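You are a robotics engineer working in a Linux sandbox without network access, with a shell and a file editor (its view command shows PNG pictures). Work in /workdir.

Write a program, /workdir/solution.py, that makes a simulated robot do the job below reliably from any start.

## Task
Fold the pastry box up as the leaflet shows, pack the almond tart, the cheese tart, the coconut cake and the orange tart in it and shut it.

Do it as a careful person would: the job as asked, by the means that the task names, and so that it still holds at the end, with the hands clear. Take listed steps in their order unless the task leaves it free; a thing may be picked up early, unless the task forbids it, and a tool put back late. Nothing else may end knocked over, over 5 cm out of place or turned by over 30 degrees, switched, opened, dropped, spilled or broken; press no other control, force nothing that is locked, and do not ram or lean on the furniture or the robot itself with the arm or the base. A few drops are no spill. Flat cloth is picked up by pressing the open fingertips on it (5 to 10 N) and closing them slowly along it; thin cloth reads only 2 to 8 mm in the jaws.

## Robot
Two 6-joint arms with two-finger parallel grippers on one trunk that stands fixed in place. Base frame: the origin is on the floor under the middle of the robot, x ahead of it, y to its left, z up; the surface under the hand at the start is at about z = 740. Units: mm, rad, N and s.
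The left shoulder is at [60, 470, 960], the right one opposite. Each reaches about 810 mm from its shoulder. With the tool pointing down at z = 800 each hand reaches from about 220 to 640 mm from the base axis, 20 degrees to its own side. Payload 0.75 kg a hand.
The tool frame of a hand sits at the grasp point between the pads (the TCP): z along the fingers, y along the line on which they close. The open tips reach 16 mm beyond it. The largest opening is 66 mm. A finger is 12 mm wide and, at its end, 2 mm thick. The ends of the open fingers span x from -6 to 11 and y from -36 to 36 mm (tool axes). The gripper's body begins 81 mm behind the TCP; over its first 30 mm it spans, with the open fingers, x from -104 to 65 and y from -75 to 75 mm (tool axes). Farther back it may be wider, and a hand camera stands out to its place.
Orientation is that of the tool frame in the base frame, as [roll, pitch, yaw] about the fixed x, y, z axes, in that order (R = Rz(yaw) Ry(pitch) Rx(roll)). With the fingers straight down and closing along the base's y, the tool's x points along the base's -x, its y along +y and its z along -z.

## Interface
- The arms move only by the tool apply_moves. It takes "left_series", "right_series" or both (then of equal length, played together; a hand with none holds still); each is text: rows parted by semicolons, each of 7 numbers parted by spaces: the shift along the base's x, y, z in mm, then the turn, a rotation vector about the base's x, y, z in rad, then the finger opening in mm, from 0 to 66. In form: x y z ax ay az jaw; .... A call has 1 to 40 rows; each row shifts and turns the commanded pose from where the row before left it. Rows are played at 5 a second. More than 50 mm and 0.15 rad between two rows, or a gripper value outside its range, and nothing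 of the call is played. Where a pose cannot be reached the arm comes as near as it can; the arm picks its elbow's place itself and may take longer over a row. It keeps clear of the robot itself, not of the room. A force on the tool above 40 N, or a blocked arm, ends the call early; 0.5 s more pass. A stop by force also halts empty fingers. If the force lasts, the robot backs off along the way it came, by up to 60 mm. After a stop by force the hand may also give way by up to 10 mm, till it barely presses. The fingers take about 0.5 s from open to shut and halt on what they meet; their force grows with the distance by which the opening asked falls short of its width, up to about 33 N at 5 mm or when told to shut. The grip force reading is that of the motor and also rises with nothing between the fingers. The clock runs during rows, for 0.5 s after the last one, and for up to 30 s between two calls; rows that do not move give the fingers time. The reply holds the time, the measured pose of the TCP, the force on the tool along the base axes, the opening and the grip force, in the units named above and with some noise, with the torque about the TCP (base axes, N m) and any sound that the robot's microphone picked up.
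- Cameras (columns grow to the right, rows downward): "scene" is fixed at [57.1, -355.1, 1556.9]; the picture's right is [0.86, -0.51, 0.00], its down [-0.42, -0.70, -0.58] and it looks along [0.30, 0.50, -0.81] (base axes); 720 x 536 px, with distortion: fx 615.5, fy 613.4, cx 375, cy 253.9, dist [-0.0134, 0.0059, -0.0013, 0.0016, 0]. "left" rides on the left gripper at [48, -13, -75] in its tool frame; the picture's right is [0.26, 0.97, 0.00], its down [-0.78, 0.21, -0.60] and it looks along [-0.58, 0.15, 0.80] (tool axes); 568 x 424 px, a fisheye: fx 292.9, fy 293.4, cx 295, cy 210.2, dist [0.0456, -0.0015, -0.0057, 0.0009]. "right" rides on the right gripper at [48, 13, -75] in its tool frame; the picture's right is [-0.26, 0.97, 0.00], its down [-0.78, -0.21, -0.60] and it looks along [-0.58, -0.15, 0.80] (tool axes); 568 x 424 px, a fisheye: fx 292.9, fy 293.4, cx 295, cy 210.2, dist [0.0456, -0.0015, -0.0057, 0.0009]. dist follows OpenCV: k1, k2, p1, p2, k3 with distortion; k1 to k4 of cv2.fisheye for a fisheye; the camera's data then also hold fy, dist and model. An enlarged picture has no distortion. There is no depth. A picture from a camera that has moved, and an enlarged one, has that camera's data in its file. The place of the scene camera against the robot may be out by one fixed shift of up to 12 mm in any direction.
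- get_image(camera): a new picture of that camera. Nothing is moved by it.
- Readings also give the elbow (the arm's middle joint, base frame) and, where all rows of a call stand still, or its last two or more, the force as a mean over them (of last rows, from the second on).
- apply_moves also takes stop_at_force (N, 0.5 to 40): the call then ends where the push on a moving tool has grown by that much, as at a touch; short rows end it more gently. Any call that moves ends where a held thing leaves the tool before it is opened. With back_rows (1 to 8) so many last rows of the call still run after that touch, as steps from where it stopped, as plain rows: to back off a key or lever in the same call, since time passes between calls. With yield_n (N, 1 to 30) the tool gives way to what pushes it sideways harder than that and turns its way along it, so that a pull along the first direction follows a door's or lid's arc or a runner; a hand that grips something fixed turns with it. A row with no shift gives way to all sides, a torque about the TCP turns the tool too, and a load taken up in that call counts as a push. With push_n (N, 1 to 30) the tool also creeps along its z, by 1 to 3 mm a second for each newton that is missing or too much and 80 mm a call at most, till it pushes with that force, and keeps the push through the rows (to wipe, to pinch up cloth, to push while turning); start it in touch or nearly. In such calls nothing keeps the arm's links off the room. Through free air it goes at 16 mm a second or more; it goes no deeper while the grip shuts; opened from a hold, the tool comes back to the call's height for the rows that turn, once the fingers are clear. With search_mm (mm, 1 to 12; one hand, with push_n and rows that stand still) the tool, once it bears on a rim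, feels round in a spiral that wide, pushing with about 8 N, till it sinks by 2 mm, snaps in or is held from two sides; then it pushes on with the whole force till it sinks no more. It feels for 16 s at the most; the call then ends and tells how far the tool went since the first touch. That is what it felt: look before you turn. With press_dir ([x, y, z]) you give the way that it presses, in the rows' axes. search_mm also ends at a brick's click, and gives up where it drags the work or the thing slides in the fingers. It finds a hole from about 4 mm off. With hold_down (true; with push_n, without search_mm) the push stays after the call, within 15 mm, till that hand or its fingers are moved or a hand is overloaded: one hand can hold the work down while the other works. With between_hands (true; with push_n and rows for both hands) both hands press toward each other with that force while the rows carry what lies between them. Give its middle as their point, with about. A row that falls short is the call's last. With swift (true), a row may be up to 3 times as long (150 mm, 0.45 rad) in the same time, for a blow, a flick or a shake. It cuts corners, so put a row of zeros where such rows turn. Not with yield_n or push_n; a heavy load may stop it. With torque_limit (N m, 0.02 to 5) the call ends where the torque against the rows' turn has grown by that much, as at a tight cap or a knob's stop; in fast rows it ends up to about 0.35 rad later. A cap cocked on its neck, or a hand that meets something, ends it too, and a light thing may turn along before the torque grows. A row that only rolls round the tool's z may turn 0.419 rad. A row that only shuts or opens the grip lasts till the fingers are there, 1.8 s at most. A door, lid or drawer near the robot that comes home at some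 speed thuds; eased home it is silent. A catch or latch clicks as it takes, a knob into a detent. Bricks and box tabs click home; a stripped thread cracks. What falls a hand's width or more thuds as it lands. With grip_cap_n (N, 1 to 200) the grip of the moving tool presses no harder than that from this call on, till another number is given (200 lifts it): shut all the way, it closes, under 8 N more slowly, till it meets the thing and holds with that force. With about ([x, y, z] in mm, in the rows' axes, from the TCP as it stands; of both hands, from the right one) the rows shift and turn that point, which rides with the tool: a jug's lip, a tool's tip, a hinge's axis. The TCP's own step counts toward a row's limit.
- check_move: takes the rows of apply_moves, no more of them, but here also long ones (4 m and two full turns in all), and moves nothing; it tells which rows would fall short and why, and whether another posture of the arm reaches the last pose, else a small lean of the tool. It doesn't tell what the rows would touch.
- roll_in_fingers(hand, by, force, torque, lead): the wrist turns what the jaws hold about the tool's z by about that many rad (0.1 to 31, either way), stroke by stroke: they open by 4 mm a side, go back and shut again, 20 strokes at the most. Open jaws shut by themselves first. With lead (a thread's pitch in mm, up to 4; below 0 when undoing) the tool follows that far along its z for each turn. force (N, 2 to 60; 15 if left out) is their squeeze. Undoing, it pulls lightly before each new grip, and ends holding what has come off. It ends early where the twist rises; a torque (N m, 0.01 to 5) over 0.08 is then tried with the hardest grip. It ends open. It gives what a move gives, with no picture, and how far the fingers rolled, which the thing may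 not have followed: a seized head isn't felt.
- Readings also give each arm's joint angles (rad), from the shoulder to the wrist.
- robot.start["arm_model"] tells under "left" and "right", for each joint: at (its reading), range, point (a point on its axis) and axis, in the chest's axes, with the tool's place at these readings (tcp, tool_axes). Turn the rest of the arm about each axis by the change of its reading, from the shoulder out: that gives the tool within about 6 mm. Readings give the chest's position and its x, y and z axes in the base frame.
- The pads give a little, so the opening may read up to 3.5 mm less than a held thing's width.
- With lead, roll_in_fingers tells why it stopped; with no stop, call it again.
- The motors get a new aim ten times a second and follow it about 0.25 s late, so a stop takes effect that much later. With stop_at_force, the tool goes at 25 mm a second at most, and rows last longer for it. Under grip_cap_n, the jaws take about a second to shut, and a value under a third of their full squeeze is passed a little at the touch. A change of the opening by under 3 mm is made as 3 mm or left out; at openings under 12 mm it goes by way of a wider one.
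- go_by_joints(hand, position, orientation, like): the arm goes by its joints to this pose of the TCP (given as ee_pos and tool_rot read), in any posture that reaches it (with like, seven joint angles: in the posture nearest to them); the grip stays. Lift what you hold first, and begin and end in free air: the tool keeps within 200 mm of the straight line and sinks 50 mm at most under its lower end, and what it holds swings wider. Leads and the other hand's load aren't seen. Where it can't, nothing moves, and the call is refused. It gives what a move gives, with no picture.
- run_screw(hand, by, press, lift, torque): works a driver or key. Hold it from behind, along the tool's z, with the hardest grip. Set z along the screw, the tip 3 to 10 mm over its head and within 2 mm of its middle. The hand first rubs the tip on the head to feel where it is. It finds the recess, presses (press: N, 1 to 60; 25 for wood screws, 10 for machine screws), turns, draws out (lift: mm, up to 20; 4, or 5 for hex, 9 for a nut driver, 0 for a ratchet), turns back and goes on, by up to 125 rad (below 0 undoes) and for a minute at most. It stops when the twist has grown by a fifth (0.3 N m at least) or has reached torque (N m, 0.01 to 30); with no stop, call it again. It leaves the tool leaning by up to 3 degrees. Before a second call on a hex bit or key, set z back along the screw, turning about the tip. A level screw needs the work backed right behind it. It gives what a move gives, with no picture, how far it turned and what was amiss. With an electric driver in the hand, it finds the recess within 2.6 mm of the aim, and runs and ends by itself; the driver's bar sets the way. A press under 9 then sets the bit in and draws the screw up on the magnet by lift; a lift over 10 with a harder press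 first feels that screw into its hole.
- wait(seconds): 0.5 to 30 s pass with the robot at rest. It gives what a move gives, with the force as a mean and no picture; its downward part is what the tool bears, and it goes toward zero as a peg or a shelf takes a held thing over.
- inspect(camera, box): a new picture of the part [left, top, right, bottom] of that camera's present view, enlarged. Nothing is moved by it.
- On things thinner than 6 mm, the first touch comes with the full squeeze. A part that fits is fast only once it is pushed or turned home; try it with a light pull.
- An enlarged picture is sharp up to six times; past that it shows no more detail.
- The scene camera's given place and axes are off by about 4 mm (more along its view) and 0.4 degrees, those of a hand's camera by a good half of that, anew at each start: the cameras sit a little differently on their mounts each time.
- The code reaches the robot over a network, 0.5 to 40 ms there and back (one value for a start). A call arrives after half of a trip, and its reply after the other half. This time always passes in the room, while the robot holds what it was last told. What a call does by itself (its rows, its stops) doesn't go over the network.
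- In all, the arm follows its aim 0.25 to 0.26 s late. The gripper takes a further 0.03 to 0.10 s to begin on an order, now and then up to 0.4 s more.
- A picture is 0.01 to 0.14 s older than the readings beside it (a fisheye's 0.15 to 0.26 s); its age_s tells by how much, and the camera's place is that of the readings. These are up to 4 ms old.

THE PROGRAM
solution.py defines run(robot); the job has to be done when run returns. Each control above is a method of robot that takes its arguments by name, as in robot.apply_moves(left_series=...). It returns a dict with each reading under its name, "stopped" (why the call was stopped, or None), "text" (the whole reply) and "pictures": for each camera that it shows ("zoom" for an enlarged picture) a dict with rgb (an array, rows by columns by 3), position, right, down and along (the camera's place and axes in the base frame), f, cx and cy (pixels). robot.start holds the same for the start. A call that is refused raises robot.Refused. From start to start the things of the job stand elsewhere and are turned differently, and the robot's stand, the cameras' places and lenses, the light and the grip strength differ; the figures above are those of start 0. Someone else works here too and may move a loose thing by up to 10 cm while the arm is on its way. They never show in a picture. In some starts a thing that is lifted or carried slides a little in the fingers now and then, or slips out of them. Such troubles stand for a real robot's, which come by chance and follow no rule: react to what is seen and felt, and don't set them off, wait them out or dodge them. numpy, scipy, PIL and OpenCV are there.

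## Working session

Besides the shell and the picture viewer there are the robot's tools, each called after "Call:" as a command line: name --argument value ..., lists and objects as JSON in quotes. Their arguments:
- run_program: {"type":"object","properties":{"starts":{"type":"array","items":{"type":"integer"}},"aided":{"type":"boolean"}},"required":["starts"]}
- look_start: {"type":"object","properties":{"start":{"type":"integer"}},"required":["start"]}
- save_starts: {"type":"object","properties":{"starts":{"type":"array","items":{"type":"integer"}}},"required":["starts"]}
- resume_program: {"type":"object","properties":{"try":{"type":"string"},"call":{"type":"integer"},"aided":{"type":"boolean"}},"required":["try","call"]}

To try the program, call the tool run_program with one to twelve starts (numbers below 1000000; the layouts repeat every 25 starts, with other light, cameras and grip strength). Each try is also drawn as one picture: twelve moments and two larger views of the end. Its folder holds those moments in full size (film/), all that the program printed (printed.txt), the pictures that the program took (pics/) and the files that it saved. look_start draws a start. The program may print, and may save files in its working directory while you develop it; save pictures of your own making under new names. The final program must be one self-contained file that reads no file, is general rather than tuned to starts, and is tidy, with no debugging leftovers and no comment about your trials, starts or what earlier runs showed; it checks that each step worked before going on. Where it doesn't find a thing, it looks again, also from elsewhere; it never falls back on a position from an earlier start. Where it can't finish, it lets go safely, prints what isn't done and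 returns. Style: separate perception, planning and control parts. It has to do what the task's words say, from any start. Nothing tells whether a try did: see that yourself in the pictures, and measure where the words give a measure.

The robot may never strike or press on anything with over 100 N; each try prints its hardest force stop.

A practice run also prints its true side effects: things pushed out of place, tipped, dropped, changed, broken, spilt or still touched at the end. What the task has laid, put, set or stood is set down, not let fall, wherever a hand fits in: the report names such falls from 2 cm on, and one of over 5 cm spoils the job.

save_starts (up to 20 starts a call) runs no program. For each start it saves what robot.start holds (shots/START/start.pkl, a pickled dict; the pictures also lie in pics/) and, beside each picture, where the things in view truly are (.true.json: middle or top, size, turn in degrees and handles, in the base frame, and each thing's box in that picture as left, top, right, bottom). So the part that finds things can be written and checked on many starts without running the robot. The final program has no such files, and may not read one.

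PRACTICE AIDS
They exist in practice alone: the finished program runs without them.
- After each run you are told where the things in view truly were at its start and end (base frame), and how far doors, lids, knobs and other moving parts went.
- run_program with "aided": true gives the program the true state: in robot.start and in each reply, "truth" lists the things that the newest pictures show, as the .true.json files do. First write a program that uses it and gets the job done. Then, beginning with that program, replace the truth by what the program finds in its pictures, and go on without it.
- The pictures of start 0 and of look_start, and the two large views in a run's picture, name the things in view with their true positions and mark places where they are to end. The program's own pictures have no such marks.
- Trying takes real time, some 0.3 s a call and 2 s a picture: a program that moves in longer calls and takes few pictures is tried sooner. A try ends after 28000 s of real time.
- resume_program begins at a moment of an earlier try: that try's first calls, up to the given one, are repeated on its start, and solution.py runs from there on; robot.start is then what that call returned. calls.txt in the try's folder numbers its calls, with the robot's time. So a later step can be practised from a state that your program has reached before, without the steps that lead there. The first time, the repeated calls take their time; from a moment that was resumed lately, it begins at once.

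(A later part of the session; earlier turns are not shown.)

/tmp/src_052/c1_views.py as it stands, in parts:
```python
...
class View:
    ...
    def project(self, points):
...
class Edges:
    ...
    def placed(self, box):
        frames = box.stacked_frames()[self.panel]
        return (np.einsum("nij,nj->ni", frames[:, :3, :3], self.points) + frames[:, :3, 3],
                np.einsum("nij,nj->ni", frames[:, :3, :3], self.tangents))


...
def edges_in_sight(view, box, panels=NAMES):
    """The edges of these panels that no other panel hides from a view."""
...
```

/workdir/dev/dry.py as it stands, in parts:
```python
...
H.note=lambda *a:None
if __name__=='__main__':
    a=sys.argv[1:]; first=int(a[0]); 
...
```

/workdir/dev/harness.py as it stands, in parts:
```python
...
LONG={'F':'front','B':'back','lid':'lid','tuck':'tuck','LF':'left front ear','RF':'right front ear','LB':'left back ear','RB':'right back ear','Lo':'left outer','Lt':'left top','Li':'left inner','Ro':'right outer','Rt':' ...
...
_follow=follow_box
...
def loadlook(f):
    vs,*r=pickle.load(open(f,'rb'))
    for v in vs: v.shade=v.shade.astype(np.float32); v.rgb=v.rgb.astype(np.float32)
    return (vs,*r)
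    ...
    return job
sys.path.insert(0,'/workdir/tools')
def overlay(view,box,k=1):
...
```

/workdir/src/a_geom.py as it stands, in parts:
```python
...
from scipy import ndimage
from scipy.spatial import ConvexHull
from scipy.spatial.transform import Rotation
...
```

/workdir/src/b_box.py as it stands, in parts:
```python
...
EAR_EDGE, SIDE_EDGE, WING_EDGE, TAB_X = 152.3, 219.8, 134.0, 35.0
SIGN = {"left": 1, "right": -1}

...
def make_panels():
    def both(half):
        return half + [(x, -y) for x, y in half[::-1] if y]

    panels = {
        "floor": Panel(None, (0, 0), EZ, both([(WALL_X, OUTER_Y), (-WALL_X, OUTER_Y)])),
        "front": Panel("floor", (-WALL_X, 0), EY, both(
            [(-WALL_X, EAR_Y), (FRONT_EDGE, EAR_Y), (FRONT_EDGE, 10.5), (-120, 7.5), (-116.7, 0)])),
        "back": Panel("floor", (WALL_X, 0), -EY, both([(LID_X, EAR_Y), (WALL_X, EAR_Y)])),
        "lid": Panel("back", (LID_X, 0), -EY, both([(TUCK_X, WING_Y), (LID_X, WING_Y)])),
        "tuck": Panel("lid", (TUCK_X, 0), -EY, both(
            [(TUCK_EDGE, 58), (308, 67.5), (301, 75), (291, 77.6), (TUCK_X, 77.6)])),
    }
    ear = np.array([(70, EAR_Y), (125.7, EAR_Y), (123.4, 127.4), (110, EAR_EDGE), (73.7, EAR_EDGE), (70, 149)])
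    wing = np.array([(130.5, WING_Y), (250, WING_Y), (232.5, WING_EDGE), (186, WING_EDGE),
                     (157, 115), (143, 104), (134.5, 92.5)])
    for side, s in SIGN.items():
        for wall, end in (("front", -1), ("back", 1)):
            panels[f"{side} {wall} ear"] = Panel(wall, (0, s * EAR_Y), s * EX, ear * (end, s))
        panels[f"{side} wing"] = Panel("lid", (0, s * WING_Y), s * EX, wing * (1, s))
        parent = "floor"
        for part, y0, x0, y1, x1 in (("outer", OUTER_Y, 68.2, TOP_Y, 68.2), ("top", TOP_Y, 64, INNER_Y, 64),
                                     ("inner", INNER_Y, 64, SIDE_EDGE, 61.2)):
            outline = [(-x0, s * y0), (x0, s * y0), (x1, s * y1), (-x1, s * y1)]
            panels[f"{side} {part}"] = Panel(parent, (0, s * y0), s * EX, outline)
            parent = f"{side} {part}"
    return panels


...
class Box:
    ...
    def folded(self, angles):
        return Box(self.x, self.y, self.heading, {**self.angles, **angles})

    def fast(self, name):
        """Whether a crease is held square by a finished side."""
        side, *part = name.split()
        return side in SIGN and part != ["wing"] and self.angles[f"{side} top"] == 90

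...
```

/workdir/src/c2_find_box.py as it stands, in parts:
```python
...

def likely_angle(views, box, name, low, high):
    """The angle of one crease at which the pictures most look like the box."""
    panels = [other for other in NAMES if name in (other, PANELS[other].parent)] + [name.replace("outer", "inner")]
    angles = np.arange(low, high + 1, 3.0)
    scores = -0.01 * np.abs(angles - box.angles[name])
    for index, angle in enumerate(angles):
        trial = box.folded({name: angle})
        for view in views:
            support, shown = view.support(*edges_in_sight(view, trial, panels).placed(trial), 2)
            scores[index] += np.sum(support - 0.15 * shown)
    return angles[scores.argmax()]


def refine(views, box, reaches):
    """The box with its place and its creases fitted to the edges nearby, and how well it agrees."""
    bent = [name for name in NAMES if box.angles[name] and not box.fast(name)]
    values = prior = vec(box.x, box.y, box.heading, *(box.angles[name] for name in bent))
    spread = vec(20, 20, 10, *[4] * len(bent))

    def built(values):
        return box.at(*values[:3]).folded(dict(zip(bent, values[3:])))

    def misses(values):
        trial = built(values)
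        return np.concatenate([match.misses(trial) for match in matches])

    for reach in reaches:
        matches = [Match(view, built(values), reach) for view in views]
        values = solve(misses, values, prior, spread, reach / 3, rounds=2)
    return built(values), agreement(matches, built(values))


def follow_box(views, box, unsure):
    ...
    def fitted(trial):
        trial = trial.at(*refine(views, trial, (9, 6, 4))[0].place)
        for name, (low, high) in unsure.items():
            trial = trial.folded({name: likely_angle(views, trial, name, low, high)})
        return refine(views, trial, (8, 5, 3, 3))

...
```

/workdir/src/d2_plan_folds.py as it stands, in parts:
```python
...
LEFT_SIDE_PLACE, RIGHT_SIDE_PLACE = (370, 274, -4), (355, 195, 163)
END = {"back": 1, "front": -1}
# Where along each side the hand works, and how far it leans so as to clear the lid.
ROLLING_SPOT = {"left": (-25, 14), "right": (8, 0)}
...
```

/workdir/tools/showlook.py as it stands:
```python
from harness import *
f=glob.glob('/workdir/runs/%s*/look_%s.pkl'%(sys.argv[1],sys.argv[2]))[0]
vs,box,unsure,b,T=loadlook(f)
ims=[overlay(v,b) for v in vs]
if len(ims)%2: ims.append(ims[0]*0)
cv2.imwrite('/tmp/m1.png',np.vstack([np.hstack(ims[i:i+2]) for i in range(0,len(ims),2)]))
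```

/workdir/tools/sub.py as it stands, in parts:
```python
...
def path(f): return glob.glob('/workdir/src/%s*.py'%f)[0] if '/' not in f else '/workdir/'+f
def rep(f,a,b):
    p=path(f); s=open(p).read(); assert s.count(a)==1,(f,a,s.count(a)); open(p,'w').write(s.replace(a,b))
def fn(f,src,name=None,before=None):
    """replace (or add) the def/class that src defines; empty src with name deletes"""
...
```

View /tmp/m1.png

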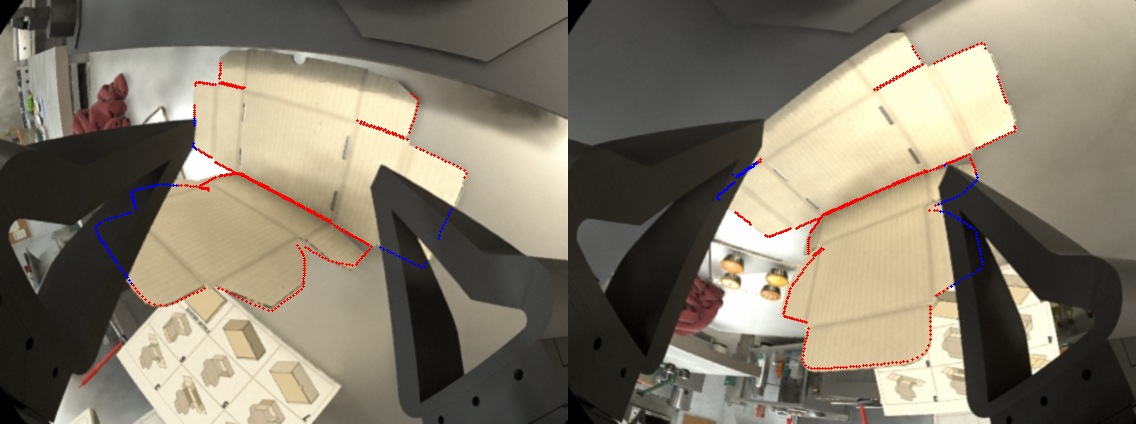

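```bash
cd /workdir; tools/py tools/showlook.py 067_start20 298; cp /tmp/m1.png /tmp/a.png; tools/py tools/showlook.py 067_start20 388; python3 -c "
import cv2,numpy as np
cv2.imwrite('/tmp/m1.png',np.vstack([cv2.imread('/tmp/a.png'),cv2.imread('/tmp/m1.png')]))"
```

```text
(no output)
```

View /tmp/m1.png

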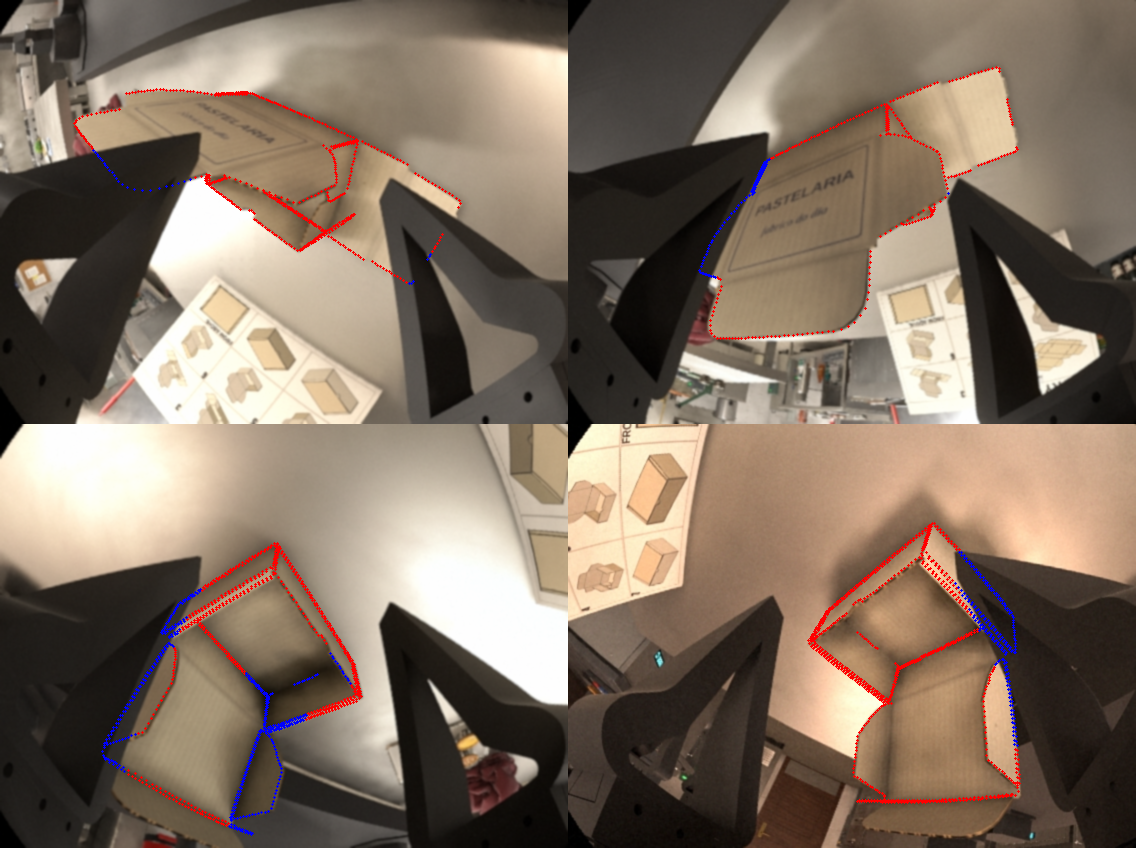

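```bash
cd /workdir; cat > dev/lookbench.py <<'EOF'
"""re-run follow_box on saved looks: lookbench.py GLOB [threshold]"""
from harness import *
import harness as H
from multiprocessing import Pool
def one(f):
    vs,box,unsure,b0,T=loadlook(f)
    tr={n:T[k]['now'] for k,n in LONG.items() if k in T}
    box=Box(box.x,box.y,box.heading,box.angles)
    box=box.folded({n:(v if abs(v)>2 else 0) for n,v in tr.items() if n not in unsure and n not in END and not box.fast(n)})
    if 'lid' in unsure and 'back' in unsure: del unsure['lid']; box=box.folded({'lid':0})
    t=time.time(); b,a=H._follow(vs,box,unsure)
    e={n:b.angles[n]-v for n,v in tr.items() if (n in unsure or n in END)}
    return f,a,e,time.time()-t,np.subtract(b.place,(b0.x,b0.y,b0.heading)),tr
if __name__=='__main__':
    fs=sorted(sum([glob.glob('/workdir/runs/%s*/look_*.pkl'%g) for g in sys.argv[1].split(',')],[])); th=float(sys.argv[2]) if len(sys.argv)>2 else 5
    R=Pool(2).map(one,fs); E={}
    for f,a,e,t,d,tr in R:
        bad={n:'%.0f(%.0f)'%(v+tr[n],tr[n]) for n,v in e.items() if abs(v)>th}
        for n,v in e.items():
            if abs(tr[n])>2: E.setdefault(n.split()[-1],[]).append(v)
        if bad or a<.6: print(f[14:-4],'%.2f'%a,bad,d)
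    print(len(R),'t %.1f'%np.mean([r[3] for r in R]),{n:'%.1f/%.1f'%(np.median(v),np.percentile(np.abs(v),90)) for n,v in E.items()})
EOF
tools/py dev/lookbench.py 0; cat > /tmp/e.py <<'EOF'
import sys; sys.path.insert(0,'/workdir/tools')
from sub import *
rep('a_','import ConvexHull','import ConvexHull, KDTree')
fn('c2','''
def likeness(view, box):
    """How much a view looks like the box. Edges that fall together in the picture count only once."""
    points, tangents = edges_in_sight(view, box).placed(box)
    support, shown = view.support(points, tangents, 2)
    pixels = view.project(points)
    pairs = KDTree(pixels).query_pairs(9, output_type="ndarray")
    nearness = np.exp(-np.sum((pixels[pairs[:, 0]] - pixels[pairs[:, 1]]) ** 2, 1) / 30)
    return np.sum((support - 0.15 * shown) / (1 + np.bincount(pairs.ravel(), nearness.repeat(2), len(pixels))))
''',before='likely_angle')
fn('c2','''
def likely_angle(views, box, name, low, high):
    """The angle of one crease at which the pictures most look like the box."""
    def score(angle):
        trial = box.folded({name: angle})
        return sum(likeness(view, trial) for view in views) - 0.02 * min(abs(angle - box.angles[name]), 40)

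    return max(np.arange(low, high + 1, 3.0), key=score)
''')
rep('c2','''def refine(views, box, reaches):
    """The box with its place and its creases fitted to the edges nearby, and how well it agrees."""
    bent = [name for name in NAMES if box.angles[name] and not box.fast(name)]''','''def refine(views, box, reaches, creases=()):
    """The box with its place, its raised walls and these creases fitted to the edges nearby, and how well it agrees."""
    bent = [name for name in NAMES if name in creases or name in END and box.angles[name]]''')
rep('c2','return refine(views, trial, (8, 5, 3, 3))','return refine(views, trial, (6, 4, 3, 3), unsure)')
rep('c2','trial = trial.at(*refine(views, trial, (9, 6, 4))[0].place)','trial = refine(views, trial, (9, 6, 4))[0]')
rep('d2','END = {"back": 1, "front": -1}\n','')
rep('b_','SIGN = {"left": 1, "right": -1}','SIGN, END = {"left": 1, "right": -1}, {"back": 1, "front": -1}')
rep('b_','for wall, end in (("front", -1), ("back", 1)):','for wall, end in END.items():')
EOF
tools/py /tmp/e.py; tools/py dev/lookbench.py 0
```

```text
037_start3/look_118 0.78 {'back': '80(87)'} [0.1 0.2 0.1]
054_start3/look_291 0.79 {'right front ear': '65(88)'} [0.1 0.1 0. ]
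059_start3/look_388 0.90 {'left wing': '120(89)'} [-6.   2.  -1.6]
062_start3/look_426 0.55 {} [0.1 3.  0.8]
062_start3/look_449 0.58 {} [-0.  -8.8 -0.4]
062_start3/look_465 0.59 {} [ 0. -0.  0.]
062_start3/look_495 0.58 {} [ 0.  0. -0.]
063_start3/look_531 0.57 {'lid': '90(-11)'} [-0.1  0.2  0.2]
067_start0/look_121 0.79 {'back': '83(90)', 'left back ear': '-2(-9)'} [ 0.  -0.   0.1]
067_start20/look_121 0.66 {'back': '83(91)'} [ 0.2 -0.2  0.1]
067_start20/look_298 0.79 {'right front ear': '59(90)'} [-0.1  0.   0. ]
067_start20/look_388 0.71 {'tuck': '85(57)'} [-0.  0. -0.]
067_start7/look_121 0.76 {'back': '75(92)', 'left back ear': '-1(-16)'} [0.  0.3 0. ]
74 t 0.4 {'ear': '0.2/3.8', 'back': '0.0/2.7', 'front': '-0.1/2.5', 'lid': '0.8/4.2', 'inner': '-0.9/3.0', 'outer': '0.5/0.5', 'tuck': '-0.7/17.5', 'wing': '-0.0/16.2'}
062_start3/look_426 0.60 {} [ 0.  -0.1 -0. ]
062_start3/look_449 0.55 {} [-0.  -9.1 -0.4]
062_start3/look_465 0.59 {'back': '95(89)'} [-0.9  0.8  0.4]
062_start3/look_495 0.58 {} [ 0.1  0.  -0.1]
063_start3/look_531 0.56 {'lid': '86(-11)'} [ 0.1 -0.5 -0. ]
74 t 0.5 {'ear': '0.1/2.7', 'back': '-0.1/1.6', 'front': '-0.1/2.5', 'lid': '0.1/4.5', 'inner': '-0.6/3.4', 'outer': '-0.4/0.4', 'tuck': '-1.7/2.4', 'wing': '0.7/1.8'}
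```

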